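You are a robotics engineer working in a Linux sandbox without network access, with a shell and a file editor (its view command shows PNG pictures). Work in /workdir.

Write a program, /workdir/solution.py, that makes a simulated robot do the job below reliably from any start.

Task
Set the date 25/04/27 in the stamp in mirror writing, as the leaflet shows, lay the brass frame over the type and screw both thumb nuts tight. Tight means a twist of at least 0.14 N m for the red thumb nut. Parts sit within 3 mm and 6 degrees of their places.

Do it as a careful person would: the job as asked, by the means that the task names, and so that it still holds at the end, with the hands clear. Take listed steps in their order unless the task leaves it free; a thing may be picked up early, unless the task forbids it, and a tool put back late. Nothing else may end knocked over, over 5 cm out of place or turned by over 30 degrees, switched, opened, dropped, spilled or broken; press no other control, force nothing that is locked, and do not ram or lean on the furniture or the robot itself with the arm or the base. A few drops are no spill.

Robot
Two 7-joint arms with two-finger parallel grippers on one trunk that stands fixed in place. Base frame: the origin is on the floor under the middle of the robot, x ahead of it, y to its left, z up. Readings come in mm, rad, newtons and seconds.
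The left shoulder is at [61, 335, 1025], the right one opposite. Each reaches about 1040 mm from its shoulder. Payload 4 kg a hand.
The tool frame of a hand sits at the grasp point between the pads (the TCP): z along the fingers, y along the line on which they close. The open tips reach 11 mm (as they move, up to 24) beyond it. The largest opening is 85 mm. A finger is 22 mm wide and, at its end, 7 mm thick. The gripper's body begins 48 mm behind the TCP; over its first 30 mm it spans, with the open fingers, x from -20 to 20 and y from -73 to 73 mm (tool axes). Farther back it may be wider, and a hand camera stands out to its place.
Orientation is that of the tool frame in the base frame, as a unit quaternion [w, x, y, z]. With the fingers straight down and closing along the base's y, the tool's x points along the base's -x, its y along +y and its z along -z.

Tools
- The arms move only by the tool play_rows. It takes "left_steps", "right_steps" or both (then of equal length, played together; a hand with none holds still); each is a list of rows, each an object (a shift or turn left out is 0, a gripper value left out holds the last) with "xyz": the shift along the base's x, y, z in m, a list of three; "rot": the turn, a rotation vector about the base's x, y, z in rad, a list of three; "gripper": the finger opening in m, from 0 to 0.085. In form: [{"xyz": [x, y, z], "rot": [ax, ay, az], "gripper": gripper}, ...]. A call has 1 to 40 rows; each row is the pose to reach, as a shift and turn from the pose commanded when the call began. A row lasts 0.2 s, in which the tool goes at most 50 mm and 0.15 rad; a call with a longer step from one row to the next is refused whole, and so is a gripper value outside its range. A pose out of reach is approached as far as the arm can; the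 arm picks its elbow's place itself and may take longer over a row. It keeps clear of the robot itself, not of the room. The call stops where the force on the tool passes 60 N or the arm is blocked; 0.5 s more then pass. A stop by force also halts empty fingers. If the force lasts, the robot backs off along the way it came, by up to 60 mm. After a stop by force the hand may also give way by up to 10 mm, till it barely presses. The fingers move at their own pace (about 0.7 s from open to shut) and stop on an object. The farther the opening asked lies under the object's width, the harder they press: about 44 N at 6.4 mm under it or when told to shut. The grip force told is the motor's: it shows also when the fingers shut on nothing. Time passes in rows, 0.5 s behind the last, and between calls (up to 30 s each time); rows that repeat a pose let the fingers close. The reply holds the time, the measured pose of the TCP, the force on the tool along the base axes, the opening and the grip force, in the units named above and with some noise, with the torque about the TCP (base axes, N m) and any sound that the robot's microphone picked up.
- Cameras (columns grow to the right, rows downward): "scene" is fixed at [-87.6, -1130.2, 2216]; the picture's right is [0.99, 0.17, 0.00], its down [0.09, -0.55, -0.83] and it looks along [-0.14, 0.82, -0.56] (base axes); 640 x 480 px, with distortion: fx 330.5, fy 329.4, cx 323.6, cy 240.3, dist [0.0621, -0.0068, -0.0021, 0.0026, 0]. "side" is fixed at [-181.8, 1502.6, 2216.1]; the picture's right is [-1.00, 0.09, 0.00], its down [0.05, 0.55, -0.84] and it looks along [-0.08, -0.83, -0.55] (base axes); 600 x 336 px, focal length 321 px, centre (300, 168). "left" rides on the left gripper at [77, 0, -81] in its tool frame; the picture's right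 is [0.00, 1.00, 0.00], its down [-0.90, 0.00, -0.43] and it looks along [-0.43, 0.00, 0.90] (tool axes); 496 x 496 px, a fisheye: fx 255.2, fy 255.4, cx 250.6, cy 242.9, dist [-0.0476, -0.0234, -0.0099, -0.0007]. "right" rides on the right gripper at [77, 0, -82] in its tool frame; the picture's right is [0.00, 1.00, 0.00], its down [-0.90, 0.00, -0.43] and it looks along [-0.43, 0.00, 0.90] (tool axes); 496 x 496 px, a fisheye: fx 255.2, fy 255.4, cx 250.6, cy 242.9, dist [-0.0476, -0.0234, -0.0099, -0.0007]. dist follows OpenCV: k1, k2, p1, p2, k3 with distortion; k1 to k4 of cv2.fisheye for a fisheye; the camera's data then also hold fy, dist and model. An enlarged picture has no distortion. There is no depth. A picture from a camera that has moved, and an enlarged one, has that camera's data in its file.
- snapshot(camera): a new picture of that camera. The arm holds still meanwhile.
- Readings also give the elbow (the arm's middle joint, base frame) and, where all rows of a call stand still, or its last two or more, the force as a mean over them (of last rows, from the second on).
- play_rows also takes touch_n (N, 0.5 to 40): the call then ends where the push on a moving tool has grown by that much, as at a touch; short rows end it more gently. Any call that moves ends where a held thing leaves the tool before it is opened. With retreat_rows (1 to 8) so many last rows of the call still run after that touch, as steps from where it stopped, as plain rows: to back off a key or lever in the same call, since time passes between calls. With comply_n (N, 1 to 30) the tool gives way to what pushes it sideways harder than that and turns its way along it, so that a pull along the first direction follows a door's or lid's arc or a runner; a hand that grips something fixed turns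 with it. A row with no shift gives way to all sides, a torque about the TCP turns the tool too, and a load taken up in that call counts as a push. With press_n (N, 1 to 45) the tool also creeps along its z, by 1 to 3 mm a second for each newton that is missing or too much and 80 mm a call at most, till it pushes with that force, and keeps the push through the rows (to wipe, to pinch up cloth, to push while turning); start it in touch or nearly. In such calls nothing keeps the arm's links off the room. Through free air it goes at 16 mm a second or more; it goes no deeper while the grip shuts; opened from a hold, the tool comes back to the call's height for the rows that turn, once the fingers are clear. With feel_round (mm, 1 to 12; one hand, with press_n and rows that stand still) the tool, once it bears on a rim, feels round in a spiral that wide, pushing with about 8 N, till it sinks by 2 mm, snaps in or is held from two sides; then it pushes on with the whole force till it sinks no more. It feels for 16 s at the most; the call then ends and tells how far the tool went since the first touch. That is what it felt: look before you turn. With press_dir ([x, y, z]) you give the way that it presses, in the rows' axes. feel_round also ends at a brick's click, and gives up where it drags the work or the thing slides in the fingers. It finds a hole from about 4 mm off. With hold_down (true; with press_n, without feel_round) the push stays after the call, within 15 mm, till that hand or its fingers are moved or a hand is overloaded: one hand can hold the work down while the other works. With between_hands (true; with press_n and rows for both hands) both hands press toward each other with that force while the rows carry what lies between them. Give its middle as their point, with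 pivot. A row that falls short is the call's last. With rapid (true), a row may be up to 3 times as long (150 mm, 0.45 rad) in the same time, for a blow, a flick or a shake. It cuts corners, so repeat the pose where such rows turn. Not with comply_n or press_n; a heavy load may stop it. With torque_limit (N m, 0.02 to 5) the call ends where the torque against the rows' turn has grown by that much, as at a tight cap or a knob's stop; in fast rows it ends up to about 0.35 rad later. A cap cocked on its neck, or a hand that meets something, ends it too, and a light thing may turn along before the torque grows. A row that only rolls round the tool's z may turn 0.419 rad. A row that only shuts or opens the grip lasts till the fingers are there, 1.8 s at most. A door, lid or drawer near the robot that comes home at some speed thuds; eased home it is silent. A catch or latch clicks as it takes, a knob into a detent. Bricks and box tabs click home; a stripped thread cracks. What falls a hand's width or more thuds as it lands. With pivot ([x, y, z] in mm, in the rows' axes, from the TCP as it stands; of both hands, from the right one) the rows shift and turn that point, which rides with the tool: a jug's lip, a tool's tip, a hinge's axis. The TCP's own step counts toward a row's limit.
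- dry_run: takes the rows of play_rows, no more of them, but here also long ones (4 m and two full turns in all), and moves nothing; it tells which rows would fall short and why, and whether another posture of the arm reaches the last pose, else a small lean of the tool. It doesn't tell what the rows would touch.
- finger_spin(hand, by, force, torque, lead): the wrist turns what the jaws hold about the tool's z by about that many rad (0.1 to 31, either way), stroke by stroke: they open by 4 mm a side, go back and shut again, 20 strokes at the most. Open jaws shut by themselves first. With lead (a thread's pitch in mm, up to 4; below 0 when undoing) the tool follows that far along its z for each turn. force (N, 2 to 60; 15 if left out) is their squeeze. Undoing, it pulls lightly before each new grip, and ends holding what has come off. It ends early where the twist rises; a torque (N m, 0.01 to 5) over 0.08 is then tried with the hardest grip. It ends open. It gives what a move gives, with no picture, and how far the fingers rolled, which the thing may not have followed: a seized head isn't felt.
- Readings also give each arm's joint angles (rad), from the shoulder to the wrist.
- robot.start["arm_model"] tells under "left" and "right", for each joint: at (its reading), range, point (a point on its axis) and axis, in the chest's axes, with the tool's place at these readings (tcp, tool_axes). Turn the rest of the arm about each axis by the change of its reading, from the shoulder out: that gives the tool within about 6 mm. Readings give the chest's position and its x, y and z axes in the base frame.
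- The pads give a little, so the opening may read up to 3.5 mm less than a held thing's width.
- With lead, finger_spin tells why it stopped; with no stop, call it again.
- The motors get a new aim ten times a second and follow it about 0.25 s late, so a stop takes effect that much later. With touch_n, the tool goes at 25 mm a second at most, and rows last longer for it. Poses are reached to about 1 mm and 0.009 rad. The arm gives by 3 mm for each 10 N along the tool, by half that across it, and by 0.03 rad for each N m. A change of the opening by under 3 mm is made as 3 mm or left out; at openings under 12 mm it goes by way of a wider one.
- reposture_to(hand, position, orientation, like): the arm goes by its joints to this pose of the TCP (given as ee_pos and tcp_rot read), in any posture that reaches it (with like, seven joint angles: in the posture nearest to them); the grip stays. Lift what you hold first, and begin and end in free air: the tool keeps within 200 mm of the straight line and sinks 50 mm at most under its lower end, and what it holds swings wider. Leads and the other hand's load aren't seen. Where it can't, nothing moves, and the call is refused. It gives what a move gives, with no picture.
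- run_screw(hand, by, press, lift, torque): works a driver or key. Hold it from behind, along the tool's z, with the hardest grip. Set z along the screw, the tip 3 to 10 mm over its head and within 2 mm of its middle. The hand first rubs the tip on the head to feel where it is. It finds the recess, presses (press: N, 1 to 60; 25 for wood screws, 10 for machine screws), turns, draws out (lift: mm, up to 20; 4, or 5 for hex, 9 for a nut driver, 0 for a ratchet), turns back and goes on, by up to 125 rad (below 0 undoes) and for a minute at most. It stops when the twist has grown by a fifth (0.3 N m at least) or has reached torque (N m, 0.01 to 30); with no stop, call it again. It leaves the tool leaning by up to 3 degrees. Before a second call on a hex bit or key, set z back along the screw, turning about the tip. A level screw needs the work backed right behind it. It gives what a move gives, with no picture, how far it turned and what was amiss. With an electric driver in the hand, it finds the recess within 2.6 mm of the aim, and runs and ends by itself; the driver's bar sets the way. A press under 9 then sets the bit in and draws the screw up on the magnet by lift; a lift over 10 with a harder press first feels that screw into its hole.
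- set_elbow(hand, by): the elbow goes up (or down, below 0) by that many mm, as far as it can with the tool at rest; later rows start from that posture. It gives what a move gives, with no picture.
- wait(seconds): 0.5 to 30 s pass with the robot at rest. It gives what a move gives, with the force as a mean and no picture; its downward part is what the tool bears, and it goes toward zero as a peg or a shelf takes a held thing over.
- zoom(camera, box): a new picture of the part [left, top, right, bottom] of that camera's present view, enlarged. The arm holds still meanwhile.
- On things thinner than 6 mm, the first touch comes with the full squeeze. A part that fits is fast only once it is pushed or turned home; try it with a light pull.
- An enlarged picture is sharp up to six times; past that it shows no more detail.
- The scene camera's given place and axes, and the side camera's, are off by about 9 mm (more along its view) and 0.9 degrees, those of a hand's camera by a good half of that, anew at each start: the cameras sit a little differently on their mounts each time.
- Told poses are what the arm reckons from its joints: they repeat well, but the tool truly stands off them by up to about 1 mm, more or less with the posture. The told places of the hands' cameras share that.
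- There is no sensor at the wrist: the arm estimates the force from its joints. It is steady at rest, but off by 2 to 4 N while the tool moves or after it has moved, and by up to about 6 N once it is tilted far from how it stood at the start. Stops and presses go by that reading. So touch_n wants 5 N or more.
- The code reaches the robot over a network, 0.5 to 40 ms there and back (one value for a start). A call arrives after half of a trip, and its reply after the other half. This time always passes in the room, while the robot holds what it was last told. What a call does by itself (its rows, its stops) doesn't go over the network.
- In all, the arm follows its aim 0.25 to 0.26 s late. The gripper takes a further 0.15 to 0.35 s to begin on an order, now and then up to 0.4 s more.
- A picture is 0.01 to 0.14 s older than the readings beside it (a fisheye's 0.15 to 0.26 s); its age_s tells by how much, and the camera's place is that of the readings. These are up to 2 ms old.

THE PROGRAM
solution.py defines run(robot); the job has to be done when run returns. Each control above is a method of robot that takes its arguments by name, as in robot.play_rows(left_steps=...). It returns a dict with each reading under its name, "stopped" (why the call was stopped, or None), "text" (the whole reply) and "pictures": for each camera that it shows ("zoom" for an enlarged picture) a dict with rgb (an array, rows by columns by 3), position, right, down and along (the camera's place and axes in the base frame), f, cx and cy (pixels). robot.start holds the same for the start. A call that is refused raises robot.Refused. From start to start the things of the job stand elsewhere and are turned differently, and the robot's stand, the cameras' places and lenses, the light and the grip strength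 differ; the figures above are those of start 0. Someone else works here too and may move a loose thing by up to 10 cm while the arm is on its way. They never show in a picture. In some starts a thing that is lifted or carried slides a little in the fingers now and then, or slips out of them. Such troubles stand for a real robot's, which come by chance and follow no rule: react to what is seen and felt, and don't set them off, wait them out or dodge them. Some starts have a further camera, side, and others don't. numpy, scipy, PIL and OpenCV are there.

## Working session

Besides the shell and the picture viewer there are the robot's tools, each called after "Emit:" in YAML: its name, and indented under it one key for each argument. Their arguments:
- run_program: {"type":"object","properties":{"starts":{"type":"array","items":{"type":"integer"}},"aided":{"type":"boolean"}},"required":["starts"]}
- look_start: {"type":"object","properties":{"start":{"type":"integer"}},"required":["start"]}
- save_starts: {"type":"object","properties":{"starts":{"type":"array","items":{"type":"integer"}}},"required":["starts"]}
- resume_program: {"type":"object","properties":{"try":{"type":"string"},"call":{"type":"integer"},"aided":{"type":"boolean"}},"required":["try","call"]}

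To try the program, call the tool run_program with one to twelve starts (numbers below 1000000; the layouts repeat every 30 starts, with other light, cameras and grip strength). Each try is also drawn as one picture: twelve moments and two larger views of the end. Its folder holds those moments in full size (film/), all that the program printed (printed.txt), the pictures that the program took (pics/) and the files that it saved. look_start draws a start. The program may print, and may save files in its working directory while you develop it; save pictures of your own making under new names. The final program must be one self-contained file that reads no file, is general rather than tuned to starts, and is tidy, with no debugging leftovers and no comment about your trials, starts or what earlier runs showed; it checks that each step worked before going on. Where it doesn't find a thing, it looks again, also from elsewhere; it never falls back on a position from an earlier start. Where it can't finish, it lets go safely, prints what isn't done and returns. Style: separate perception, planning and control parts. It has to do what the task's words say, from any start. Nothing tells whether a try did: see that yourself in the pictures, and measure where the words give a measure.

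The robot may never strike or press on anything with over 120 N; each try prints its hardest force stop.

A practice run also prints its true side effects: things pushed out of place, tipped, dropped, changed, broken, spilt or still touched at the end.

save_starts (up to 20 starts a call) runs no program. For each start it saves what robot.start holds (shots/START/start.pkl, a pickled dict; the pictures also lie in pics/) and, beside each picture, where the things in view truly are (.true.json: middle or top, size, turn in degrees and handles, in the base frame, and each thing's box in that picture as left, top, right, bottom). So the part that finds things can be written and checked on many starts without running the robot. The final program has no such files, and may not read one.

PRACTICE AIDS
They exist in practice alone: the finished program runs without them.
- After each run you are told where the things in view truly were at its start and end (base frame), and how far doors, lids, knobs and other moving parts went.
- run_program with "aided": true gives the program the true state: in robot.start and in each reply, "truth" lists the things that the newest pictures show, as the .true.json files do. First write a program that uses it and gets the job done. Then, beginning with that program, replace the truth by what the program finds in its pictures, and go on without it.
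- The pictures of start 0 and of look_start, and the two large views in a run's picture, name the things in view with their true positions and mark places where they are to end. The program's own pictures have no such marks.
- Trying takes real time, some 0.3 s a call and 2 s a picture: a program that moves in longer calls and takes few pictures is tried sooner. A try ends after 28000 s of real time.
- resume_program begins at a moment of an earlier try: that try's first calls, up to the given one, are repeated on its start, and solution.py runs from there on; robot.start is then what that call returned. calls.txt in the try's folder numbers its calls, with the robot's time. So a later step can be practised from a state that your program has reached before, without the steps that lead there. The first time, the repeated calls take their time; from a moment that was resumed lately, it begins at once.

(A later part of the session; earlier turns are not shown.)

```bash
cd /workdir; cat src/c_find.py src/d_stray.py
```

```text
# ======================================================================================
# Perception: finding the mat and the parts on it
# ======================================================================================

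SOLID = (0, 0)            # a shape without a hole


class TopView:
    """Pictures redrawn on a level plane. Columns run along the x of `pose`, rows against its y."""

    def __init__(self, views, pose, half, step, solids=()):
        self.pose, self.step = pose, step
        self.middle = np.floor(np.array(half) / step)
        columns, rows = np.meshgrid(*(np.arange(2 * count + 1) for count in self.middle))
        points = self.place(np.stack([columns.ravel(), rows.ravel()], axis=1))
        total, weights = np.zeros((*rows.shape, 3)), np.zeros((*rows.shape, 1))
        for view in views:
            nearness = 200.0 / np.linalg.norm(points - view.camera[:3, 3], axis=1)
            weight = (view.sees(points, solids) * nearness ** 8).reshape(weights.shape)
            blur = np.clip(0.35 * step * view.pixels_per_mm(pose[:3, 3]), 0.3, 3.0)
            pixels = view.project(points).reshape(*rows.shape, 2).astype(np.float32)
            picture = cv2.GaussianBlur(view.rgb.astype(np.float32), (0, 0), blur)
            total += weight * cv2.remap(picture, pixels, None, cv2.INTER_LINEAR)
            weights += weight
        self.seen = weights[..., 0] > 0
        self.rgb = (total / np.maximum(weights, 1e-12)).astype(np.float32)

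    def place(self, pixels):
        flat = (np.asarray(pixels, float) - self.middle) * [self.step, -self.step]
        return transform(self.pose, np.concatenate([flat, np.zeros_like(flat[..., :1])], axis=-1))

    def pixel(self, points):
        return transform(np.linalg.inv(self.pose), points)[..., :2] / [self.step, -self.step] + self.middle


def tints(rgb):
    """How much greener than red, and than blue, each pixel is, whatever its brightness."""
    logs = np.log(rgb + 8.0)
    return logs[..., 1] - logs[..., 0], logs[..., 1] - logs[..., 2]


def disc(radius):
    return cv2.getStructuringElement(cv2.MORPH_ELLIPSE, (2 * int(radius) + 1,) * 2)


def mat_mask(top):
    """The pixels that show the green mat, judged against the neutral surfaces in the same picture."""
    over_red, over_blue = tints(cv2.GaussianBlur(top.rgb, (0, 0), 1.0))
    pale = top.seen & (top.rgb[..., 1] > 50) & (np.abs(over_red - over_blue) < 0.3)
    if not pale.any():
        return pale
    green = over_red + over_blue
    neutral, greenest = np.percentile(green[pale], [20, 97])
    mask = pale & (green > neutral + max(0.045, 0.55 * (greenest - neutral))) & (green < greenest + 0.1)
    return cv2.morphologyEx(mask.astype(np.uint8), cv2.MORPH_OPEN, disc(8 / top.step)) > 0


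def shape_mask(step, yaw, half, hole):
    """A rectangle with a rectangular hole, turned by `yaw`, as weights that add up to one."""
    count = int(np.hypot(*half) / step) + 1
    right, up = np.meshgrid(np.arange(-count, count + 1) * step, np.arange(count, -count - 1, -1) * step)
    x, y = np.abs(right * np.cos(yaw) + up * np.sin(yaw)), np.abs(up * np.cos(yaw) - right * np.sin(yaw))
    inside, cut = (np.clip(np.minimum(a - x, b - y) / step + 0.5, 0, 1) for a, b in (half, hole))
    mask = inside * (1 - cut * (hole[0] > 0))
    return (mask / mask.sum()).astype(np.float32)


def match_shape(top, terms, yaw_step, count=1, apart=40.0):
    """The best places, as (score, pose), for a pattern whose terms are (weight, map, half, hole)."""
    best = np.full(top.seen.shape, -np.inf, np.float32)
    yaws = np.zeros_like(best)
    for yaw in np.arange(0, np.pi, yaw_step):
        score = sum(weight * cv2.filter2D(values.astype(np.float32), -1, shape_mask(top.step, yaw, half, hole),
                                          borderType=cv2.BORDER_CONSTANT)
                    for weight, values, half, hole in terms)
        yaws[score > best] = yaw
        best = np.maximum(best, score)
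    found = []
    for _ in range(count):
        _, score, _, pixel = cv2.minMaxLoc(best)
        found.append((score, level_pose(top.place(pixel), yaw_of(top.pose) + yaws[pixel[::-1]])))
        cv2.circle(best, pixel, int(apart / top.step), -1e6, -1)
    return found


def facing(pose, yaw):
    """The pose of a part that looks the same from both ends, with its x nearest to `yaw`."""
    return pose if abs(wrap(yaw_of(pose) - yaw)) <= np.pi / 2 else pose @ level_pose([0, 0, 0], np.pi)


def find_mat(views):
    """The pose of the mat's free part: x to the right along its front edge, y away from the robot."""
    tops = [TopView([view], level_pose([500, 0, TABLE_HEIGHT]), (600, 1000), 6.0) for view in views]
    green = np.any([mat_mask(top) for top in tops], axis=0)
    wider = (MAT_HALF[0] + 50, MAT_HALF[1] + 50)
    score, pose = match_shape(tops[0], [(1, green, MAT_HALF, SOLID), (-1, green, wider, MAT_HALF)], 0.03)[0]
    return facing(pose, np.arctan2(pose[1, 3], pose[0, 3]) - np.pi / 2) if score > 0.2 else None


def ramp(values, low, high):
    return np.clip((values - low) / (high - low), 0, 1)


# These four want colours that are balanced so that the mat is mid grey.
def darkness(rgb):
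    return -np.log((rgb[..., 1] + 8) / 168)


def wooden(rgb):
    over_red, over_blue = tints(rgb)
    return ramp(np.minimum(-over_red, over_blue), 0.06, 0.14)


def brassy(rgb):
    over_red, over_blue = tints(rgb)
    return ramp(over_blue + 0.7 * over_red, 0.12, 0.35)


def painted(rgb):
    over_red, over_blue = tints(rgb)
    return ramp(-over_red - np.maximum(over_blue, 0), 0.2, 0.5)


class Survey:
    """Finds the parts roughly, by their shapes and by their colours relative to the mat's."""

    def __init__(self, views, mat):
        tops = [TopView([view], mat, MAT_HALF, 6.0) for view in views]
        gains = [160.0 / np.median(top.rgb[top.seen], axis=0) if top.seen.any() else np.ones(3) for top in tops]
        self.mat, self.gain = mat, np.median(gains, axis=0)
        self.views = [view.tinted(gain) for view, gain in zip(views, gains)]

    def top(self, height, step, solids=()):
        return TopView(self.views, self.mat @ make_pose([BESIDE_MAT / 2, 0, height]),
                       (MAT_HALF[0] + BESIDE_MAT / 2 + 10, MAT_HALF[1] + 10), step, solids)

    def best(self, top, terms, least, count):
        found = match_shape(top, terms, 0.035, count)
        return [facing(pose, yaw_of(self.mat)) for score, pose in found if score > least]

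    def racks(self):
        top = self.top(RACK_FLOOR, 3.0)
        wood = wooden(top.rgb)
        return self.best(top, [(1, wood, RACK_HALF, SOLID), (-1, wood, np.add(RACK_HALF, 10), RACK_HALF)], 0.45, 1)

    def holders(self):
        """Steel ends with a row between them that is dark where it is empty and busy where it has types."""
        top = self.top(HOLDER_HEIGHT, 2.5)
        (over_red, over_blue), shade = tints(top.rgb), darkness(top.rgb)
        steel = ramp(over_blue, 0.08, -0.03) * ramp(over_red, 0.02, -0.04) * ramp(shade, 0.8, 0.4)
        dark = ramp(shade, 0.3, 1.0) * top.seen
        busy = ramp(cv2.morphologyEx(shade, cv2.MORPH_GRADIENT, disc(1)), 0.1, 0.4) * top.seen
        row, ends = (72, POCKET_HALF[1]), ((102, 17), (74, 30))
        return self.best(top, [(1, np.maximum(dark, busy), row, SOLID), (1, steel, *ends),
                               (-1, dark, *ends), (-0.5, steel, (118, 17), (106, 30))], 0.7, 2)

    def frames(self, height=REST_HEIGHT + FRAME_THICKNESS, least=0.4):
        top = self.top(height, 2.5)
        brass = brassy(top.rgb)
        return self.best(top, [(1, brass, FRAME_HALF, WINDOW_HALF),
                               (-1, brass, np.add(FRAME_HALF, 10), np.add(FRAME_HALF, 3))], least, 2)

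    def rests(self, solids):
        """The frame's rest: two crossbars with a spine between them. The frame may hide much of it."""
        top = self.top(REST_HEIGHT / 2, 2.0, solids)
        wood = wooden(top.rgb) * (1 - brassy(top.rgb))
        return self.best(top, [(1, wood, REST_HALF, (56, 30)), (1, wood, (56, 5), SOLID),
                               (-2, wood, (48, 25), (60, 11))], 0.7, 1)

    def nuts(self, solids):
        top = self.top(NUT_HEIGHT / 2, 1.5, solids)
        paint = painted(top.rgb) * ramp(darkness(top.rgb), 1.7, 1.3)
        found = match_shape(top, [(1, paint, (9, 9), (3, 3)), (-1, paint, (20, 20), (14, 14))], np.pi, 4, 15.0)
        return [shifted(pose, NUT_HEIGHT / 2 * UP) for score, pose in found if score > 0.35]

    def lumps(self, solids):
        """Small things on the table, other than these solids; any part is redder than the mat round it."""
        grown = [(pose, [(np.subtract(low, 4), np.add(high, 4)) for low, high in boxes]) for pose, boxes in solids]
        top = self.top(12.0, 1.5, grown)
        red = np.clip(100 - 400 * tints(top.rgb)[0], 0, 255).astype(np.uint8)
        odd = ramp(cv2.subtract(red, cv2.medianBlur(red, 41)) / 400, 0.04, 0.1) * ramp(darkness(top.rgb), 1.5, 1.1)
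        found = match_shape(top, [(1, odd, (7, 7), SOLID), (-3, odd, (32, 32), (26, 26))], np.pi, 4, 25.0)
        return [pose for score, pose in found if score > 0.35]


FACE_STEP = 0.5


def face_picture(strokes):
    """A type's face as it looks from above: the character mirrored, black on white."""
    picture = np.ones((31 * 5, 25 * 5), np.float32)
    points = np.array(strokes) * -5 / FACE_STEP + [62, 77]
    cv2.polylines(picture, [np.rint(points).astype(np.int32)], False, 0.0, int(9.5 / FACE_STEP))
    return cv2.GaussianBlur(cv2.resize(picture, (25, 31), interpolation=cv2.INTER_AREA), (0, 0), 0.7)


FACES = {character: face_picture(strokes) for character, strokes in STROKES.items()}


def evened(grey, stroke):
    """Each pixel's brightness relative to the ground round it; this takes shadows out and keeps dark strokes."""
    ground = cv2.morphologyEx(grey, cv2.MORPH_CLOSE, disc(stroke / FACE_STEP))
    return grey / (cv2.GaussianBlur(ground, (0, 0), 1.0) + 1)


def read_face(top, grey, pixel, yaws):
    """The best (score, character, pose) for a type's face near this pixel of a top view in grey."""
    best = (-1.0, None, None)
    for yaw in yaws:
        c, s = np.cos(yaw), np.sin(yaw)
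        warp = np.array([[c, s, pixel[0] - 18 * c - 21 * s], [-s, c, pixel[1] + 18 * s - 21 * c]])
        patch = cv2.warpAffine(grey, warp, (37, 43), flags=cv2.INTER_LINEAR | cv2.WARP_INVERSE_MAP)
        for character, face in FACES.items():
            _, score, _, (x, y) = cv2.minMaxLoc(cv2.matchTemplate(patch, face, cv2.TM_CCOEFF_NORMED))
            score += 0.03 * c       # characters that look the same upside down count as upright
            if score > best[0]:
                best = (score, character, level_pose(top.place(warp @ [x + 12, y + 15, 1]), yaw_of(top.pose) + yaw))
    return best


def read_types(views, pose, half):
    """The (character, pose) of all types with faces in a rectangle around `pose`, the clearest first."""
    top = TopView(views, pose, half, FACE_STEP)
    shade = evened(cv2.GaussianBlur(top.rgb[..., 2], (0, 0), 0.8), 2.5)
    grey, found, tried = top.rgb.mean(axis=2), [], []
    for level in (0.7, 0.55, 0.8, 0.4):
        ink = (top.seen & (shade < level)).astype(np.uint8)
        for left, upper, width, height, area in cv2.connectedComponentsWithStats(ink)[2][1:]:
            middle = np.array([left + (width - 1) / 2, upper + (height - 1) / 2])
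            if (not 9 < max(width, height) * FACE_STEP < 19 or area * FACE_STEP ** 2 < 14
                    or any(np.linalg.norm(middle - other) < radius for other, radius in tried)):
                continue
            score, character, place = read_face(top, grey, middle, np.radians(np.arange(0, 360, 6)))
            clear = score > (0.96 if character == "/" else 0.86)        # any dark line is much like a slash
            tried.append((middle, (10.0 if clear else 1.5) / FACE_STEP))
            if clear:
                found.append((score, character, place))
    return [entry[1:] for entry in sorted(found, key=lambda entry: -entry[0])]


def shows_character(view, pose, character):
    """Whether a face with this character lies at this pose, the right way up."""
    top = TopView([view], pose, (12, 12), FACE_STEP)
    score, read, place = read_face(top, evened(top.rgb.mean(axis=2), 2.0), top.middle, [0.0])
    return read == character and score > 0.8 and distance(place, pose) < 1.7


def characters_set(view, holder):
    """How many of the date's characters, from the first on, show in their pockets."""
    return next((index for index, character in enumerate(DATE)
                 if not shows_character(view, holder @ type_seat(index), character)), len(DATE))


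# ======================================================================================
# Perception: parts that have fallen and may lie any way up
# ======================================================================================

class Body:
    """A part as it looks from any side: its edges, and spots that have its colour (1) or have not (-1).

    `turns` are the rotations to try in a search, `step` is the search's grain and `half` its field of view.
    `holds` are the ways to take the part, as (middle of the grip, closing direction, width).
    """

    def __init__(self, colour, height, boxes, turns, step, half, holds):
        self.colour, self.middle, self.outline = colour, -height / 2 * UP, Outline(boxes)
        self.turns, self.step, self.half, self.holds = turns, step, half, holds
        self.spots, self.signs = np.zeros((0, 3)), np.zeros(0)

    def paint(self, sign, *groups):
        spots = np.vstack(groups)
        self.spots, self.signs = np.vstack([self.spots, spots]), np.r_[self.signs, np.full(len(spots), sign)]

    def block(self, low, high):
        for start, end in combinations(box_corners(low, high), 2):
            if np.count_nonzero(end - start) == 1:
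                self.outline.line(start, end, int(np.linalg.norm(end - start) / 3))


def all_turns(spins):
    """Rotations that point a part's z every way, each with these spins about it."""
    return [turn(UP * yaw) @ turn([0, tilt, 0]) @ turn(UP * spin) for tilt in np.linspace(0, np.pi, 16)
            for yaw in np.linspace(0, 2 * np.pi, int(31 * np.sin(tilt)) + 1, endpoint=False) for spin in spins]


def ring(radius, height, count):
    return np.array([radius * heading(yaw) + height * UP for yaw in np.arange(count) * 2 * np.pi / count])


def type_body():
    (a, b), foot, (x, y, z) = STEM_HALF, FOOT_HALF[1], np.eye(3)
    holds = [(-8 * z, y, 2 * b), (-11 * z, x, 2 * a), (-15 * z, z, TYPE_HEIGHT + 1),
             (-24 * z, y, 2 * foot), (-22 * z, x, 2 * a)]
    body = Body(wooden, TYPE_HEIGHT, FACE.boxes, all_turns(np.arange(12) * np.pi / 12), 1.0, (40, 40), holds)
    body.block((-a, -b, -STEM_HEIGHT), (a, b, 0))
    body.block((-a, -foot, -TYPE_HEIGHT), (a, foot, -STEM_HEIGHT))
    body.paint(1, box_corners((-a, -5, -14), (a, 5, -5)), box_corners((-4, -b, -14), (4, b, -5)),
               box_corners((-a, -7, -28), (a, 7, -22)), box_corners((-4, -foot, -28), (4, foot, -22)),
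               ring(5.0, -TYPE_HEIGHT, 4))
    body.paint(-1, ring(3.0, 0, 4), ring(6.0, 0, 8))
    return body


def nut_body():
    holds = [(-NUT_HEIGHT / 2 * UP, heading(yaw), 2 * NUT_RADIUS) for yaw in np.arange(8) * np.pi / 8]
    body = Body(painted, NUT_HEIGHT, NUT.boxes, all_turns([0.0]), 0.7, (36, 36), holds)
    for radius, height, count in ((10.4, -0.5, 24), (10.4, 0.4 - NUT_HEIGHT, 24), (5.2, 0, 12), (3.3, 0, 8),
                                  (3.5, -NUT_HEIGHT, 8)):
        body.outline.circle((0, 0, height), radius, count)
    body.paint(1, ring(8.0, 0, 8), ring(10.4, -3, 10), ring(10.4, -9, 10), ring(8.0, -NUT_HEIGHT, 8),
               ring(4.6, -NUT_HEIGHT, 12))
    body.paint(-1, ring(4.3, 0, 12))
    return body


def frame_body():
    """The frame's length lies near level and its heading is known roughly. It is taken across, or by one rail."""
    turns = [turn(UP * yaw) @ turn([0, pitch, 0]) @ turn([roll, 0, 0]) for yaw in np.linspace(-0.16, 0.16, 9)
             for pitch in np.linspace(-0.4, 0.4, 17) for roll in np.linspace(-1.2, 1.2, 13)]
    holds = [(np.array([x, y, -2.5]), np.array([0, 1, 0]), width) for x in (0, -25, 25)
             for y, width in ((0, 2 * FRAME_HALF[1]), (-13.75, 8.5), (13.75, 8.5))]
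    body = Body(brassy, FRAME_THICKNESS, [], turns, 1.5, (125, 45), holds)
    body.outline.include(FRAME, np.eye(4))
    body.outline.rectangle((0, 0, 0.3 - FRAME_THICKNESS), (103.7, 17.75), (20, 4))
    body.paint(1, [(x, y, 0) for x in np.linspace(-96, 96, 16) for y in (-14, 14)])
    return body


TYPE_BODY, NUT_BODY, FRAME_BODY = type_body(), nut_body(), frame_body()


class Evidence:
    """One picture as maps of edges by their direction, and of colour, on a plane that faces the camera."""
    DIRECTIONS = 12

    def __init__(self, view, body, centre, shifts):
        self.eye, self.body, self.centre = view.camera[:3, 3], body, centre
        self.plane = make_pose(centre, Rotation.align_vectors([self.eye - centre], [UP])[0].as_matrix())
        self.cells = np.rint(self.flatten(centre + shifts)).astype(int)
        self.span = np.abs(self.cells).max()
        half = (self.span + 2) * body.step + 1.4 * np.linalg.norm(body.outline.points - body.middle, axis=1).max()
        top = TopView([view], self.plane, (half, half), body.step)
        slopes = np.gradient(np.sqrt(top.rgb + 4), axis=(1, 0))
        across = [np.linalg.norm(slopes[0] * np.sin(angle) - slopes[1] * np.cos(angle), axis=2)
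                  for angle in np.arange(self.DIRECTIONS) * np.pi / self.DIRECTIONS]
        edges = (np.array(across) - np.roll(across, self.DIRECTIONS // 2, axis=0)).clip(0)
        maps = [cv2.GaussianBlur(cv2.dilate(edge / (edge + 0.3), disc(1)), (0, 0), 0.8) - 0.3 for edge in edges]
        colour = body.colour(top.rgb) - 0.5
        maps = (np.array([*maps, colour, -colour]) * cv2.erode(top.seen.astype(np.uint8), disc(2))).astype(np.float32)
        self.windows = np.lib.stride_tricks.sliding_window_view(maps, (2 * self.span + 1,) * 2, axis=(1, 2))
        self.corner = top.middle - self.span

    def flatten(self, points):
        """Where points appear on the plane, in pixels from its middle."""
        local = (points - self.centre) @ self.plane[:3, :3]
        return local[:, :2] / [self.body.step, -self.body.step] / (
            1 - local[:, 2:] / np.linalg.norm(self.eye - self.centre))

    def scores(self, pose):
        """How well the picture shows the part at this pose, moved by each of the shifts."""
        body, outline = self.body, self.body.outline
        points = transform(pose, np.vstack([outline.points, body.spots]))
        pixels, edges = self.flatten(points), len(outline.points)
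        along = self.flatten(points[:edges] + outline.tangents @ pose[:3, :3].T) - pixels[:edges]
        layers = np.r_[np.rint(np.arctan2(along[:, 1], along[:, 0]) / np.pi * self.DIRECTIONS) % self.DIRECTIONS,
                       self.DIRECTIONS + (body.signs < 0)]
        seen = ~blocked(self.eye, points, pose, outline.boxes)
        columns, rows = np.rint(pixels[seen] + self.corner).astype(int).T
        total = self.windows[layers[seen].astype(int), rows, columns].sum(axis=0)
        return total[self.cells[:, 1] + self.span, self.cells[:, 0] + self.span]


def colour_match(views, body, pose, solids=()):
    """How well each visible spot agrees with the pictures, from -1 to 1; first those of the part's colour."""
    agreement, signs, points = [], [], transform(pose, body.spots)
    for view in views:
        seen = view.sees(points, [*solids, (pose, body.outline.boxes)])
        columns, rows = np.rint(view.project(points[seen])).astype(int).T
        agreement.extend((2 * body.colour(view.rgb[rows, columns]) - 1) * body.signs[seen])
        signs.extend(body.signs[seen])
    return [np.array(agreement)[np.array(signs) == sign] for sign in (1, -1)]


def rough_poses(views, body, place, taken):
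    """The likeliest few poses of a part whose middle lies near this place and away from those `taken`."""
    centre, axes = place[:3, 3], [np.arange(-reach, reach + 0.1, 1.5 * body.step) for reach in (21, 21, 15)]
    shifts = np.stack(np.meshgrid(*axes), axis=-1).reshape(-1, 3) @ place[:3, :3].T
    for other in taken:
        shifts = shifts[np.linalg.norm(centre + shifts - other, axis=1) > 12]
    evidence, guesses, chosen = [Evidence(view, body, centre, shifts) for view in views], [], []
    for rotation in place[:3, :3] @ body.turns:
        pose = make_pose(centre, rotation) @ make_pose(-body.middle)
        scores = sum(one.scores(pose) for one in evidence)
        guesses.append((scores.max(), shifted(pose, shifts[scores.argmax()])))
    for _, pose in sorted(guesses, key=lambda guess: -guess[0]):
        if len(chosen) < 16 and all(np.linalg.norm(difference(pose, other) / np.repeat([6, 0.4], 3)) > 1
                                    for other in chosen):
            chosen.append(pose)
    return chosen


def find_body(views, body, place, solids, taken):
    """The poses, the likeliest first, at which the pictures show a part near this place, any way up."""
    found = []
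    for guess in rough_poses(views, body, place, taken):
        fit = fit_pose(views, body.outline, guess, np.repeat([5, 0.3], 3), solids,
                       widths=np.array([1.6, 1.3, 1.0, 0.7, 0.5, 0.3, 0.3]) * max(1, body.step))
        own, other = colour_match(views, body, fit.pose, solids)
        if fit.quality > 0.45 and own.sum() > 0.25 * len(own) and (body is NUT_BODY or other.sum() >= 0):
            found.append((fit.count * (fit.quality - 0.4) + own.sum() + other.sum(), fit.pose))
    return [pose for merit, pose in sorted(found, key=lambda entry: -entry[0]) if merit > 70]
```

```bash
cd /workdir; cat src/e_plan.py
```

```text
# ======================================================================================
# Planning
# ======================================================================================

UPPER_ARM, FOREARM, WRIST_TO_TCP = 421.0, 314.0, 309.5
ARM_REACH = 728.0         # shoulder to wrist, a little short of the stretched arm
ARM_TRAVEL = 475.0        # by this much the elbow can draw the wrist in from there
HAND_BOXES = [((-21, -73, -85), (21, 73, -42)), ((-45, -45, -360), (45, 45, -56)),      # body and wrist
              ((35, -25, -130), (105, 25, -62))]                                        # camera
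TRAVEL_HEIGHT = 110.0     # of the TCP over the table; whatever is carried then clears everything
GRIP_LIFT = 30.0          # this much of the way to and from a grip is straight up and down
DRAG_LENGTH = 25.0
ROWS_PER_CALL, TURN_PER_ROW = 40, 0.14
FRAME_OPENING, NUT_OPENING, STROKE_OPENING = 45.0, 33.0, 27.0
LONG_SWING = 1.24         # the widest turn of the fingers round a nut that stays clear of the types


def shoulder_of(start, side):
    point = start["arm_model"][side]["point"]
    return np.array([point[0][0], point[0][1], point[1][2]]) + start["chest position"]


def told_camera(picture):
    axes = np.array([picture["right"], picture["down"], picture["along"]], float).T
    return make_pose(picture["position"], Rotation.from_matrix(axes).as_matrix())


def zoom_box(lens, camera, points):
    pixels = project(lens, camera, points)
    middle = (pixels.min(axis=0) + pixels.max(axis=0)) / 2
    half = np.maximum(np.ptp(pixels, axis=0) / 2, 30)
    size = np.array(lens["rgb"].shape[1::-1])
    return [int(value) for value in np.r_[np.clip(middle - half, 0, size - 20), np.clip(middle + half, 20, size)]]


def raised(tool):
    return shifted(tool, GRIP_LIFT * UP)


def tool_pose(position, yaw, lean=(0.0, 0.0, 0.0)):
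    """Fingers down, the camera looking along `yaw`, then turned by the rotation vector `lean`."""
    return make_pose(position, turn(lean) @ turn(UP * yaw) @ FINGERS_DOWN)


def yaw_and_lean(tool):
    axis = np.cross(-UP, tool[:3, 2])
    lean = axis * np.arctan2(np.linalg.norm(axis), -tool[2, 2]) / max(np.linalg.norm(axis), 1e-9)
    return yaw_of(turn(-lean) @ tool[:3, :3] @ FINGERS_DOWN), lean


def lean_of(tool):
    return np.pi - tilt_of(tool)


def bearing(shoulder, position):
    return np.arctan2(position[1] - shoulder[1], position[0] - shoulder[0])


def winding_for(shoulder, position, yaw):
    """About how far the last joint is from the middle of its range with the tool at this yaw."""
    return wrap(yaw - bearing(shoulder, position) - np.pi)


def plan_leg(shoulder, here, there, winding, pace):
    """Poses along a straight line; the tool turns the way round that the last joint allows."""
    (yaw, lean), (end_yaw, end_lean) = yaw_and_lean(here), yaw_and_lean(there)
    start, end = here[:3, 3], there[:3, 3]
    winding += wrap(winding_for(shoulder, start, yaw) - winding)
    swing = wrap(bearing(shoulder, end) - bearing(shoulder, start))
    spin = wrap(end_yaw - yaw)
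    if abs(winding + spin - swing) > max(np.pi, abs(winding) + 0.2):
        spin -= 2 * np.pi * np.sign(winding + spin - swing)
    count = int(np.ceil(max(np.linalg.norm(end - start) / pace,
                            (abs(spin) + np.linalg.norm(end_lean - lean)) / TURN_PER_ROW, 1)))
    poses = [tool_pose(start + (end - start) * share, yaw + spin * share, lean + (end_lean - lean) * share)
             for share in np.arange(1, count + 1) / count]
    return poses, winding + spin - swing


def split_path(start, poses):
    """Cuts a path into calls whose rows are few enough and turn less than half a turn."""
    parts = [[]]
    for pose in poses:
        if len(parts[-1]) == ROWS_PER_CALL or np.linalg.norm(difference(start, pose)[3:]) > 2.9:
            start = parts[-1][-1]
            parts.append([])
        parts[-1].append(pose)
    return parts


def overreach(shoulder, tool):
    """By how much the wrist would lie beyond the arm's reach with the tool at this pose."""
    return np.linalg.norm(tool[:3, 3] - WRIST_TO_TCP * tool[:3, 2] - shoulder) - ARM_REACH


def elbow_for(shoulder, tool):
    """About where the arm puts its elbow: in one plane with the shoulder and the tool's axis."""
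    arm = tool[:3, 3] - WRIST_TO_TCP * tool[:3, 2] - shoulder
    length, aside = np.linalg.norm(arm), np.cross(arm, np.cross(arm, tool[:3, 2]))
    along = min(UPPER_ARM, (UPPER_ARM ** 2 - FOREARM ** 2 + length ** 2) / (2 * length))
    return shoulder + along * arm / length + np.sqrt(UPPER_ARM ** 2 - along ** 2) * aside / np.linalg.norm(aside)


def within_reach(shoulder, tool, spare=12.0):
    """The pose, shifted toward the shoulder or away from it as far as the arm needs."""
    outward = 2.0 * heading(bearing(shoulder, tool[:3, 3]))
    for _ in range(200):
        beyond = overreach(shoulder, tool)
        if -ARM_TRAVEL < beyond <= -spare:
            break
        tool = shifted(tool, -outward if beyond > -spare else outward)
    return tool


def box_distance(pose, half, points):
    """How far points lie outside a rectangle on the table; below 0 inside it."""
    beyond = np.abs(transform(np.linalg.inv(pose), points)[..., :2]) - half
    return np.linalg.norm(beyond.clip(0), axis=-1) + beyond.max(axis=-1).clip(None, 0)


def parking_path(shoulder, tool, mat):
    """Draws the idle hand in, then swings it outward until it is well clear of the mat."""
    start, yaw, path = bearing(shoulder, tool[:3, 3]), yaw_and_lean(tool)[0], []
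    for swing in np.sign(shoulder[1]) * np.arange(0.0, 1.7, 0.2):
        position = shoulder + 300 * heading(start + swing) + 50 * UP
        path.append(tool_pose(position, yaw + swing))
        if box_distance(mat, MAT_HALF, position) > 370:
            break
    return path


def survey_poses(shoulder, mat, count):
    """Three places to look from; each further survey takes others."""
    aside, back = [(0, -60), (50, 0), (-50, -110)][count % 3]
    return [within_reach(shoulder, tool_pose(transform(mat, [x + aside, back, 210]), yaw_of(mat)))
            for x in (-150, 40, 230)]


def look_pose(shoulder, part, back, height):
    """Over a part, with the camera looking along its x."""
    return within_reach(shoulder, tool_pose(transform(part, [back, 0, height]), yaw_of(part)))


def way_up(shoulder, tool, height):
    """Straight up to this height; at the edge of the arm's reach the last part draws in."""
    if tool[2, 3] > height - 3:
        return []
    top = within_reach(shoulder, at_height(tool, height), 3.0)
    return [top] if distance(top, tool) < 1 else [at_height(tool, min(height, tool[2, 3] + GRIP_LIFT)), top]


def travel_path(shoulder, here, there, height):
    """Up to the travel height, across, and down again."""
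    if distance(here, there) < 6 and np.linalg.norm(difference(here, there)[3:]) < 0.15:
        return [there]
    return [*way_up(shoulder, here, height), *way_up(shoulder, there, height)[::-1], there]


def finger_pose(tips, yaw, width, lean=(0.0, 0.0, 0.0)):
    """The tool's pose that brings the finger tips to this point when they are `width` apart."""
    return tool_pose(tips, yaw, lean) @ make_pose(-tip_length(width) * UP)


def reachable_grip(shoulder, tips, yaw, width, rise=0.0):
    """A grip from above that leans outward no more than the reach needs; `rise` keeps a leaning finger up."""
    outward = -heading(bearing(shoulder, tips) + np.pi / 2)
    for lean in np.arange(0.0, 0.5, 0.02):
        grip = finger_pose(tips + rise * lean * UP, yaw, width, lean * outward)
        if overreach(shoulder, raised(grip)) < -3:
            return grip
    raise Trouble("a part is out of reach")


def centred(held):
    """A part's pose in the hand once the flat pads have squared it up between them."""
    pitch = np.arctan2(held[0, 2], -held[2, 2])
    return make_pose(held[:3, 3] * [1, 0, 1], turn([0, -pitch, 0]) @ FINGERS_DOWN)


def gap_to(pose, boxes, points):
    """The least distance between these points and the boxes; below 0 if a point lies inside."""
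    local = transform(np.linalg.inv(pose), points)
    return min(np.maximum(np.array(low) - local, local - high).max(axis=1).min() for low, high in boxes)


def hand_gap(tool, opening, points):
    return gap_to(tool, finger_boxes(opening) + HAND_BOXES, points)


def hand_height(tool, opening):
    """The height of the hand's lowest point, less a margin that is wider for its body than for its fingers."""
    boxes, up = np.array(finger_boxes(opening)[::3] + HAND_BOXES), tool[2, :3]
    return tool[2, 3] + (np.minimum(boxes[:, 0] * up, boxes[:, 1] * up).sum(axis=1) - [1.8, 1.8, 8, 8, 8]).min()


def ways_down(body, held, width, table):
    """How a held part can be set on the table, as (cost, its pose over the origin), the best first.

    The hand leans so that the part comes down the right way up, or as near to that as it can.
    """
    axis, ways = held[:3, 2] if abs(held[1, 2]) < 0.5 else held[:3, 0], []
    for quarter in range(4):
        up = turn([0, quarter * np.pi / 2, 0]) @ axis
        lean, uprightness = np.arctan2(up[0], -up[2]), up @ held[:3, 2]
        for short in (0.0, 0.1, 0.2) if abs(lean) < 1.4 else ():
            part = make_pose([0, 0, 0], turn([0, lean - np.sign(lean) * short, 0]) @ FINGERS_DOWN @ held[:3, :3])
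            part = at_height(part, table - transform(part, body.outline.points)[:, 2].min())
            fall = max(0.0, table - hand_height(part @ np.linalg.inv(held), width))
            if fall < 5:
                ways.append((7 * (1 - uprightness) + 8 * short + abs(lean) + 0.4 * fall, shifted(part, fall * UP)))
    return sorted(ways, key=lambda way: way[0])


def stray_grips(body, pose, table):
    """All grips that stay clear of the table, as (cost, tool's pose, the part's pose in the hand, width)."""
    grips = []
    for (middle, across, width), side, pitch in product(body.holds, (1, -1), np.arange(36) * np.pi / 18):
        along = UP if abs(across[2]) < 0.5 else np.array([1.0, 0, 0])
        axes = np.column_stack([np.cross(side * across, along), side * across, along]) @ turn([0, pitch, 0])
        if pose[2, :3] @ axes[:, 2] > -0.4:
            continue
        for aside, depth in product((0, -4, 4, -8, 8), (7, 5, 3, 1.5, 0, -1.5)):
            offset = make_pose([aside, 0, depth - tip_length(width)])
            square = make_pose(middle, axes) @ offset
            tools = [(roll, pose @ make_pose(middle, axes @ turn([roll, 0, 0])) @ offset) for roll in (0, 0.25, -0.25)]
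            tools = [(roll, tool) for roll, tool in tools if hand_height(tool, width) > table]
            if tools and hand_gap(square, width + 4, body.outline.points) > 1.5:
                held = np.linalg.inv(square)
                looseness = 0.1 * abs(aside) + 0.04 * (depth - 7) ** 2 + 50 / width
                grips += [(cost + looseness + lean_of(tool) + 8 * abs(roll), tool, held, width)
                          for cost, _ in ways_down(body, held, width, table)[:1] for roll, tool in tools]
    return sorted(grips, key=lambda grip: grip[0])


def next_grips(body, part):
    """The grips that a part at this pose will want next: a leaning one to right it, else a type's usual ones."""
    middle = transform(part, body.middle)
    if tilt_of(part) < 1.0:
        return [finger_pose(middle, yaw_of(part) + spin, 20.0) for spin in (0, np.pi) if body is TYPE_BODY]
    axis, lean = (2, 1.0) if tilt_of(part) < 2.2 else (1, 0.5)
    yaw = np.arctan2(part[1, axis], part[0, axis])
    return [finger_pose(middle, yaw, 20.0, lean * heading(yaw + np.pi / 2))]


def surface_points(solids):
    """Points on the tops and sides of these solids."""
    points = []
    for pose, boxes in solids:
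        for low, high in boxes:
            axes = [np.linspace(start, end, int((end - start) / 4) + 2) for start, end in zip(low, high)]
            grid = np.stack(np.meshgrid(*axes, indexing="ij"), axis=-1)
            faces = grid[[0, -1]], grid[:, [0, -1]], grid[:, :, -1]
            points += [transform(pose, face.reshape(-1, 3)) for face in faces]
    return np.vstack(points)


def grid_points(pose, half, step):
    axes = [np.linspace(-extent, extent, int(2 * extent / step) + 2) for extent in half]
    return transform(pose, np.stack(np.meshgrid(*axes, [0.0]), axis=-1).reshape(-1, 3))


def angles(start, end):
    return np.linspace(start, end, int(abs(end - start) / TURN_PER_ROW) + 2)


def stroke_pose(stud, yaw, angle, press=0.0):
    """Finger tips round a nut, set off away from the types so that they can swing. `stud` has x outward."""
    tips = stud[:3, 3] + 4.0 * heading(yaw_of(stud) + angle) + (NUT_SEAT - 6.5 - press) * UP
    return finger_pose(tips, yaw + angle, 2 * NUT_RADIUS)


class Bench:
    """Where the things on the table are, and where that leaves room."""

    def __init__(self, mat, shoulder):
        self.mat, self.shoulder = mat, shoulder
        self.holder = self.rack = self.frame = self.rest = None
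        self.nuts = []          # the loose ones
        self.types = []         # (character, pose) of the loose ones
        self.grips_tried = []   # on parts that have fallen

    @property
    def table(self):
        return self.mat[2, 3]

    def stud(self, end):
        """The foot of the stud at this end of the holder, with x pointing outward."""
        return self.holder @ level_pose([end * STUD_X, 0, 0], 0.0 if end > 0 else np.pi)

    def blocks(self, without=(), laden=True):
        """Each thing as blocks: (pose of the top face, half sizes). Holder and rack count as full if `laden`."""
        things = [(self.holder, HOLDER_HEIGHT, HOLDER_HALF), (self.rack, RACK_FLOOR + 4, RACK_HALF),
                  (self.frame, REST_HEIGHT + FRAME_THICKNESS, FRAME_HALF), (self.rest, REST_HEIGHT, REST_HALF),
                  *((nut, NUT_HEIGHT, (NUT_RADIUS, NUT_RADIUS)) for nut in self.nuts)]
        if laden:
            things += [(self.holder, HOLDER_HEIGHT + THREAD_START, (100, 11)),
                       (self.rack, RACK_FLOOR + TYPE_HEIGHT, (102, 37)),
                       *((pose, TYPE_HEIGHT, FOOT_HALF) for _, pose in self.types)]
        return [(at_height(pose, self.table + height), half) for pose, height, half in things
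                if pose is not None and not any(pose is other for other in without)]

    def solids(self, stamp):
        """The things in detail, as (pose, boxes); `stamp` is the outline of the holder with what is on it."""
        solids = [(pose, [((-a, -b, self.table - pose[2, 3]), (a, b, 0))])
                  for pose, (a, b) in self.blocks([self.rest], laden=False)]
        if self.rest is not None:
            solids.append((at_height(self.rest, self.table + REST_HEIGHT), REST_BOXES))
        return [*solids, (self.holder, stamp.boxes), *((pose, FACE.boxes) for _, pose in self.types)]

    def admits(self, body, pose, stamp):
        """Whether a part can lie at this pose without being sunk into the table or into something on it."""
        floors = [(self.mat, 0.0, (2000, 2000)), (self.rack, RACK_FLOOR, RACK_HALF),
                  (self.holder, HOLDER_HEIGHT - POCKET_DEPTH, HOLDER_HALF)]
        firm = [(at_height(place, self.table + height), [((3 - a, 3 - b, -100), (a - 3, b - 3, 0))])
                for place, height, (a, b) in floors if place is not None]
        firm += [(self.holder, stamp.boxes), *((place, FACE.boxes) for _, place in self.types)]
        return all(gap_to(place, boxes, transform(pose, body.spots)) > -3.5 for place, boxes in firm)

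    def leaflets(self):
        """Points on the sloping stands of the leaflets behind the mat."""
        x, z = np.meshgrid(np.arange(-300.0, 560.0, 12.0), np.arange(0.0, 270.0, 12.0))
        y = MAT_HALF[1] - 10 + z * np.where(x < 110, 0.5, 0.2)
        return transform(self.mat, np.stack([x, y, z], axis=-1).reshape(-1, 3))

    def obstacles(self, without=()):
        return np.vstack([self.leaflets(), *(grid_points(pose, half, 5.0) for pose, half in self.blocks(without))])

    def room(self, points, without=()):
        """How far each point is from the nearest thing or edge of the working area."""
        area = self.mat @ make_pose([BESIDE_MAT / 4, -10, 0]), (MAT_HALF[0] + BESIDE_MAT / 4, MAT_HALF[1] - 5)
        return np.min([-box_distance(*area, points),
                       *(box_distance(pose, half, points) for pose, half in self.blocks(without))], axis=0)

    def spare(self, places, yaw):
        """For a holder at each of these places: the margin by which an upright hand reaches both studs.

        Nearness to the leaflets counts like a lack of reach.
        """
        ends = np.array([places + side * (STUD_X + 4) * heading(yaw) for side in (-1, 1)])
        wrists = ends * [1, 1, 0] + (self.table + 100 + WRIST_TO_TCP) * UP
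        return np.minimum(ARM_REACH - np.linalg.norm(wrists - self.shoulder, axis=-1),
                          MAT_HALF[1] - 30 - transform(np.linalg.inv(self.mat), ends)[..., 1]).min(axis=0)

    def holder_workable(self):
        return self.spare(self.holder[:3, 3], yaw_of(self.holder)) > 0

    def holder_spot(self):
        """The best workable place near the holder, and the nuts that lie in the way of it."""
        grid, options = grid_points(at_height(self.mat, self.holder[2, 3]), MAT_HALF, 4.0), []
        for spin in np.arange(-1.5, 1.55, 0.1):
            yaw = yaw_of(self.holder) + spin
            places = grid[self.spare(grid, yaw) > 2]
            places = places[self.room(places, [self.holder, *self.nuts]) > HOLDER_HALF[1] + 5]
            if abs(wrap(yaw - yaw_of(self.mat))) > 1.35 or not len(places):
                continue
            rim = places[:, None] + grid_points(level_pose([0, 0, 0], yaw), HOLDER_HALF, 15.0)
            room = self.room(rim, [self.holder, *self.nuts]).min(axis=1)
            if self.frame is not None:      # the fingers need room to take the frame by its middle
                room = np.minimum(room, box_distance(self.frame, (20, 36), rim).min(axis=1))
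            in_way = [box_distance(level_pose(nut[:3, 3], yaw), HOLDER_HALF, places) < NUT_RADIUS + 12
                      for nut in self.nuts]
            cost = (np.linalg.norm(places - self.holder[:3, 3], axis=1) + 120 * abs(spin) + 90 * sum(in_way)
                    + 20 * (10 - self.spare(places, yaw)).clip(0) + 20 * (16 - room).clip(0))
            best = np.where(room > 6, cost, np.inf).argmin()
            if room[best] > 6:
                options.append((cost[best], level_pose(places[best], yaw),
                                [nut for nut, hit in zip(self.nuts, in_way) if hit[best]]))
        if not options:
            raise Trouble("there is no free place for the holder within reach")
        return min(options, key=lambda option: option[0])[1:]

    def lift_between(self, start, end):
        """How high the holder must be carried from one pose to the other."""
        way = difference(start, end)
        swept = np.vstack([grid_points(start @ nudge(share * way), HOLDER_HALF, 11.0)
                           for share in np.linspace(0, 1, 12)])
        return 12 + max([0.0] + [pose[2, 3] - self.table for pose, half in self.blocks([self.holder])
                                 if box_distance(pose, half, swept).min() < 6])

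    def nut_grip(self, nut, upright=False):
        """The grip on a nut that leaves most room round the hand. Leaning keeps the pads upright."""
        obstacles, options = self.obstacles([nut]), []
        for lean in (0.0,) if upright else (0.0, 0.1, -0.1, 0.2, -0.2, 0.3, -0.3, 0.4, -0.4, 0.5, -0.5):
            for yaw in yaw_of(self.mat) + np.arange(0, 2 * np.pi, np.pi / 12):
                tips = nut[:3, 3] + (9 * abs(lean) - 10.5) * UP
                grip = finger_pose(tips, yaw, 2 * NUT_RADIUS, lean * heading(yaw + np.pi / 2))
                winding = abs(winding_for(self.shoulder, tips, yaw))
                if winding < 2.4 and overreach(self.shoulder, raised(grip)) < -4:
                    gap = min(hand_gap(shifted(grip, lift * UP), NUT_OPENING, obstacles) for lift in (0, 60))
                    options.append((min(gap, 7) - 3 * abs(lean) - 0.3 * winding, gap, grip))
        _, gap, grip = max(options, key=lambda option: option[0], default=(0, -1, None))
        return grip if gap > 0 else None

    def comfortable(self, tool):
        """Whether the arm takes this pose well within its joints' ranges and clear of what is beside the table."""
        wrist = tool[:3, 3] - WRIST_TO_TCP * tool[:3, 2]
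        arm = (wrist - self.shoulder) @ tool[:3, :3]
        (x, y, z), elbow = transform(np.linalg.inv(self.mat), [wrist, elbow_for(self.shoulder, tool)])
        return (-ARM_TRAVEL < overreach(self.shoulder, tool) and overreach(self.shoulder, raised(tool)) < -4
                and abs(np.arctan2(arm[1], arm[0])) < 2.5 and 0.9 < np.arccos(arm[2] / np.linalg.norm(arm)) < 1.9
                and elbow[0] > 35 - MAT_HALF[0]
                and (z > 280 or -MAT_HALF[0] - 40 < x < MAT_HALF[0] + BESIDE_MAT and y > -MAT_HALF[1] - 40))

    def hand_room(self, tools, opening, obstacles):
        """The least gap round the hand at these poses, as far as it matters."""
        if not all(self.comfortable(tool) for tool in tools):
            return -50.0
        return min([5.0] + [hand_gap(tool, opening, obstacles) for tool in tools])

    def free_place(self, body, part, held, opening, keep_free=()):
        """The nearest pose to `part` within easy reach, with room round it, the hand and the next grip; or None."""
        spots, spins = grid_points(at_height(self.mat, part[2, 3]), MAT_HALF, 10.0), np.arange(-6, 6) * np.pi / 6
        room = np.min([self.room(spots), *(box_distance(*area, spots) for area in keep_free)], axis=0)
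        beyond = np.linalg.norm((spots - self.shoulder)[:, :2], axis=1) - ARM_REACH + 25
        wanted = 25 + np.linalg.norm(transform(part, body.outline.points)[:, :2] - part[:2, 3], axis=1).max()
        cost = np.linalg.norm(spots - part[:3, 3], axis=1) + 30 * ((wanted - room).clip(0) + beyond.clip(0))
        obstacles, best = self.obstacles(), (0.0, None)
        for index in np.argsort(cost[:, None] + 150 * np.abs(spins), axis=None)[:5000]:
            place = make_pose(spots[index // len(spins)], turn(UP * spins[index % len(spins)]) @ part[:3, :3])
            merit = self.hand_room([place @ np.linalg.inv(held)], opening, obstacles)
            if merit == 5:
                merit += (50 + self.hand_room(next_grips(body, place), 30.0, obstacles)) / 55
            best = max(best, (merit, place), key=lambda entry: entry[0])
            if merit == 6:
                break
        return best[1]

    def stray_grip(self, body, pose, solids):
        """The best untried grip on a fallen part, as (tool's pose, the part's pose in the hand, width); or None."""
        obstacles, best = np.vstack([self.leaflets(), surface_points(solids)]), (np.inf, None)
        for cost, tool, held, width in stray_grips(body, pose, self.table):
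            if cost - 10 > best[0]:
                break
            if self.comfortable(tool) and all(np.linalg.norm(difference(tool, other) / np.repeat([3, 0.15], 3)) > 1
                                              for other in self.grips_tried):
                gap = min(self.hand_room([tool], width, obstacles),
                          self.hand_room([tool, tool @ make_pose(-GRIP_LIFT * UP)], width + 10, obstacles))
                if gap > -1 and cost - 2 * gap < best[0]:
                    best = (cost - 2 * gap, (tool, held, width))
        if best[1] is not None:
            self.grips_tried.append(best[1][0])
        return best[1]

    def stray_drag(self, body, pose, solids):
        """How shut fingers on its top can draw a hemmed-in part into the open, as (tool's pose, shift)."""
        obstacles, points = np.vstack([self.leaflets(), surface_points(solids)]), transform(pose, body.outline.points)
        top, yaws = points[points[:, 2] > points[:, 2].max() - 1.5].mean(axis=0), np.arange(24) * np.pi / 12
        ways = sorted((DRAG_LENGTH * heading(yaw) for yaw in yaws),
                      key=lambda way: -self.room(np.vstack([points + way / 3, points + way])).mean())
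        for way, ahead, yaw in product(ways[:6], (0.0, 0.1, 0.2, 0.3, 0.4), yaws):
            tool = reachable_grip(self.shoulder, top + ahead * way - 6 * UP, yaw, 0.0)
            if self.hand_room([tool, raised(tool), shifted(tool, way)], 0.0, obstacles) > 0.5:
                return tool, way
        raise Trouble("there is no room to take the fallen part")

    def frame_grip(self, pose):
        tips = [*pose[:2, 3], max(pose[2, 3] - 12, self.table + 1)]
        return reachable_grip(self.shoulder, np.array(tips), yaw_of(pose), 2 * FRAME_HALF[1], rise=18.0)

    def in_order(self, body, pose, solids):
        """Whether a part stands the right way up where it can be taken in the usual way."""
        height, level = pose[2, 3] + 2 * body.middle[2] - self.table, tilt_of(pose) < 0.1
        if body is FRAME_BODY:
            return (tilt_of(pose) < 0.03 and height < REST_HEIGHT + 2
                    and hand_gap(self.frame_grip(pose), FRAME_OPENING, surface_points(solids)) > -1)
        if body is TYPE_BODY and self.rack is not None and box_distance(self.rack, RACK_HALF, pose[:3, 3]) < 0:
            return level and abs(height - RACK_FLOOR) < 2
        return (level and abs(height) < 3 and self.room(pose[:3, 3]) > 25
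                and self.hand_room(next_grips(body, pose), 30.0, self.obstacles()) > 2)

    def close_poses(self, place):
        """Three poses from which the hand's camera sees a place from different sides."""
        x, y, _ = transform(np.linalg.inv(self.mat), place[:3, 3])
        spots = [(x + back, min(y, 45) + aside, 115) for back, aside in ((20, 65), (20, -65), (100, 0))]
        return [within_reach(self.shoulder, tool_pose(spot, yaw_of(self.mat))) for spot in transform(self.mat, spots)]

    def hiding_places(self, body, near):
        """Where a fallen part hardly shows from afar: on the holder, behind it, and a type on the rack."""
        behind = 42 * np.sign(self.holder[:3, 1] @ self.mat[:3, 1])
        places = [self.holder @ make_pose([x, y, z]) for y, z in ((0, 16), (behind, 10 - HOLDER_HEIGHT))
                  for x in ((0, -40, 40) if body is FRAME_BODY else np.linspace(-90, 90, 6))]
        if body is TYPE_BODY and self.rack is not None:
            places += [self.rack @ make_pose([x, y, 15]) for x in np.linspace(-102, 102, 6) for y in (-40, 0, 40)]
        return sorted(places, key=lambda place: distance(place, near))

    def stroke_yaw(self, end):
        """The tool's yaw for a nut: along the row, with the camera on the side that has room."""
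        obstacles, stud = self.obstacles([self.holder]), self.stud(end)

        def merit(yaw):
            gap = min(hand_gap(stroke_pose(stud, yaw, angle), STROKE_OPENING, obstacles)
                      for angle in (-LONG_SWING / 2, LONG_SWING / 2))
            return min(gap, 15) - 30 * max(0.0, abs(winding_for(self.shoulder, stud[:3, 3], yaw)) - 2.0)

        return max((yaw_of(stud) + np.pi, yaw_of(stud)), key=merit)
```

```bash
cd /workdir; cat fv.py; ls -la runs/032_start17 runs/026_start90; cat ends.py
```

```text
from dev import *
def loadfits(run):
    L=pickle.load(open(f'runs/{run}/log.pkl','rb'));F=pickle.load(open(f'runs/{run}/fits.pkl','rb'));return L,F
def getfit(L,F,i):
    idx,n,cam,tool,op,od,guess,pose,ranges,freedom,solids=F[i]
    while L[idx][0] not in('zoom','snapshot'): idx-=1
    nm,k,o=L[idx];pic=o['pictures']['zoom' if nm=='zoom' else k['camera']]
    v=View(pic,cam,tool,op);ol=Outline();ol.__dict__.update(od)
    return v,n,ol,guess,pose,ranges,freedom,solids
if __name__=='__main__':
    ims=[]
    for a in sys.argv[1:]:
        run,ids=a.split(':');L,F=loadfits(run)
        for i in ids.split(','):
            v,n,ol,guess,pose,ranges,freedom,solids=getfit(L,F,int(i))
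            sc=min(2,640/max(v.rgb.shape[:2]))
            im=overlay(v,[(ol,pose,*solids)],sc);cv2.putText(im,f'{run[4:]} {i} {n}',(3,14),0,.45,(255,255,0),1);ims.append(im)
    sheet(ims,cols=min(3,len(ims)))
runs/026_start90:
total 5320
drwxr-xr-x  2 agent agent    4096 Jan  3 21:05 .
drwxr-xr-x 93 agent agent    4096 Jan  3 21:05 ..
-rw-r--r--  1 agent agent   10244 Jan  1  1970 calls.txt
-rw-r--r--  1 agent agent 1248209 Jan  1  1970 film.png
-rw-r--r--  1 agent agent 3898513 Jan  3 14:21 fits.pkl
-rw-r--r--  1 agent agent  125694 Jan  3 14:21 log.txt
-rw-r--r--  1 agent agent       0 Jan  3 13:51 printed.txt
-rw-r--r--  1 agent agent  110168 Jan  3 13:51 solution.py
-rw-r--r--  1 agent agent   40444 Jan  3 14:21 states.pkl

runs/032_start17:
total 4408
drwxr-xr-x  2 agent agent    4096 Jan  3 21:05 .
drwxr-xr-x 93 agent agent    4096 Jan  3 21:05 ..
-rw-r--r--  1 agent agent    7857 Jan  1  1970 calls.txt
-rw-r--r--  1 agent agent 1225692 Jan  1  1970 film.png
-rw-r--r--  1 agent agent 2988014 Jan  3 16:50 fits.pkl
-rw-r--r--  1 agent agent   76139 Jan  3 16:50 log.txt
-rw-r--r--  1 agent agent     540 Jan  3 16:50 printed.txt
-rw-r--r--  1 agent agent  114006 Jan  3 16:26 solution.py
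-rw-r--r--  1 agent agent   80865 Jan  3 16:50 states.pkl
import sys,glob,cv2,numpy as np
T=[]
for r in sys.argv[1:]:
    f=sorted(glob.glob(f'runs/{r}/pics/*_zoom.png'),key=lambda p:int(p.split('/')[-1].split('_')[0]))[-1]
    im=cv2.imread(f);im=cv2.resize(im,(int(im.shape[1]*420/im.shape[0]),420))
    w=im.shape[1];c=np.zeros((420,256,3),np.uint8);x=max(0,(w-256)//2);p=im[:,x:x+256];c[:,:p.shape[1]]=p
    cv2.putText(c,r.split('_')[1],(2,14),0,0.5,(0,255,255),1);T.append(c)
n=5 if len(T)<=10 else 6
while len(T)%n: T.append(T[0]*0)
cv2.imwrite('pics/ends.png',np.vstack([np.hstack(T[i:i+n]) for i in range(0,len(T),n)]))
```

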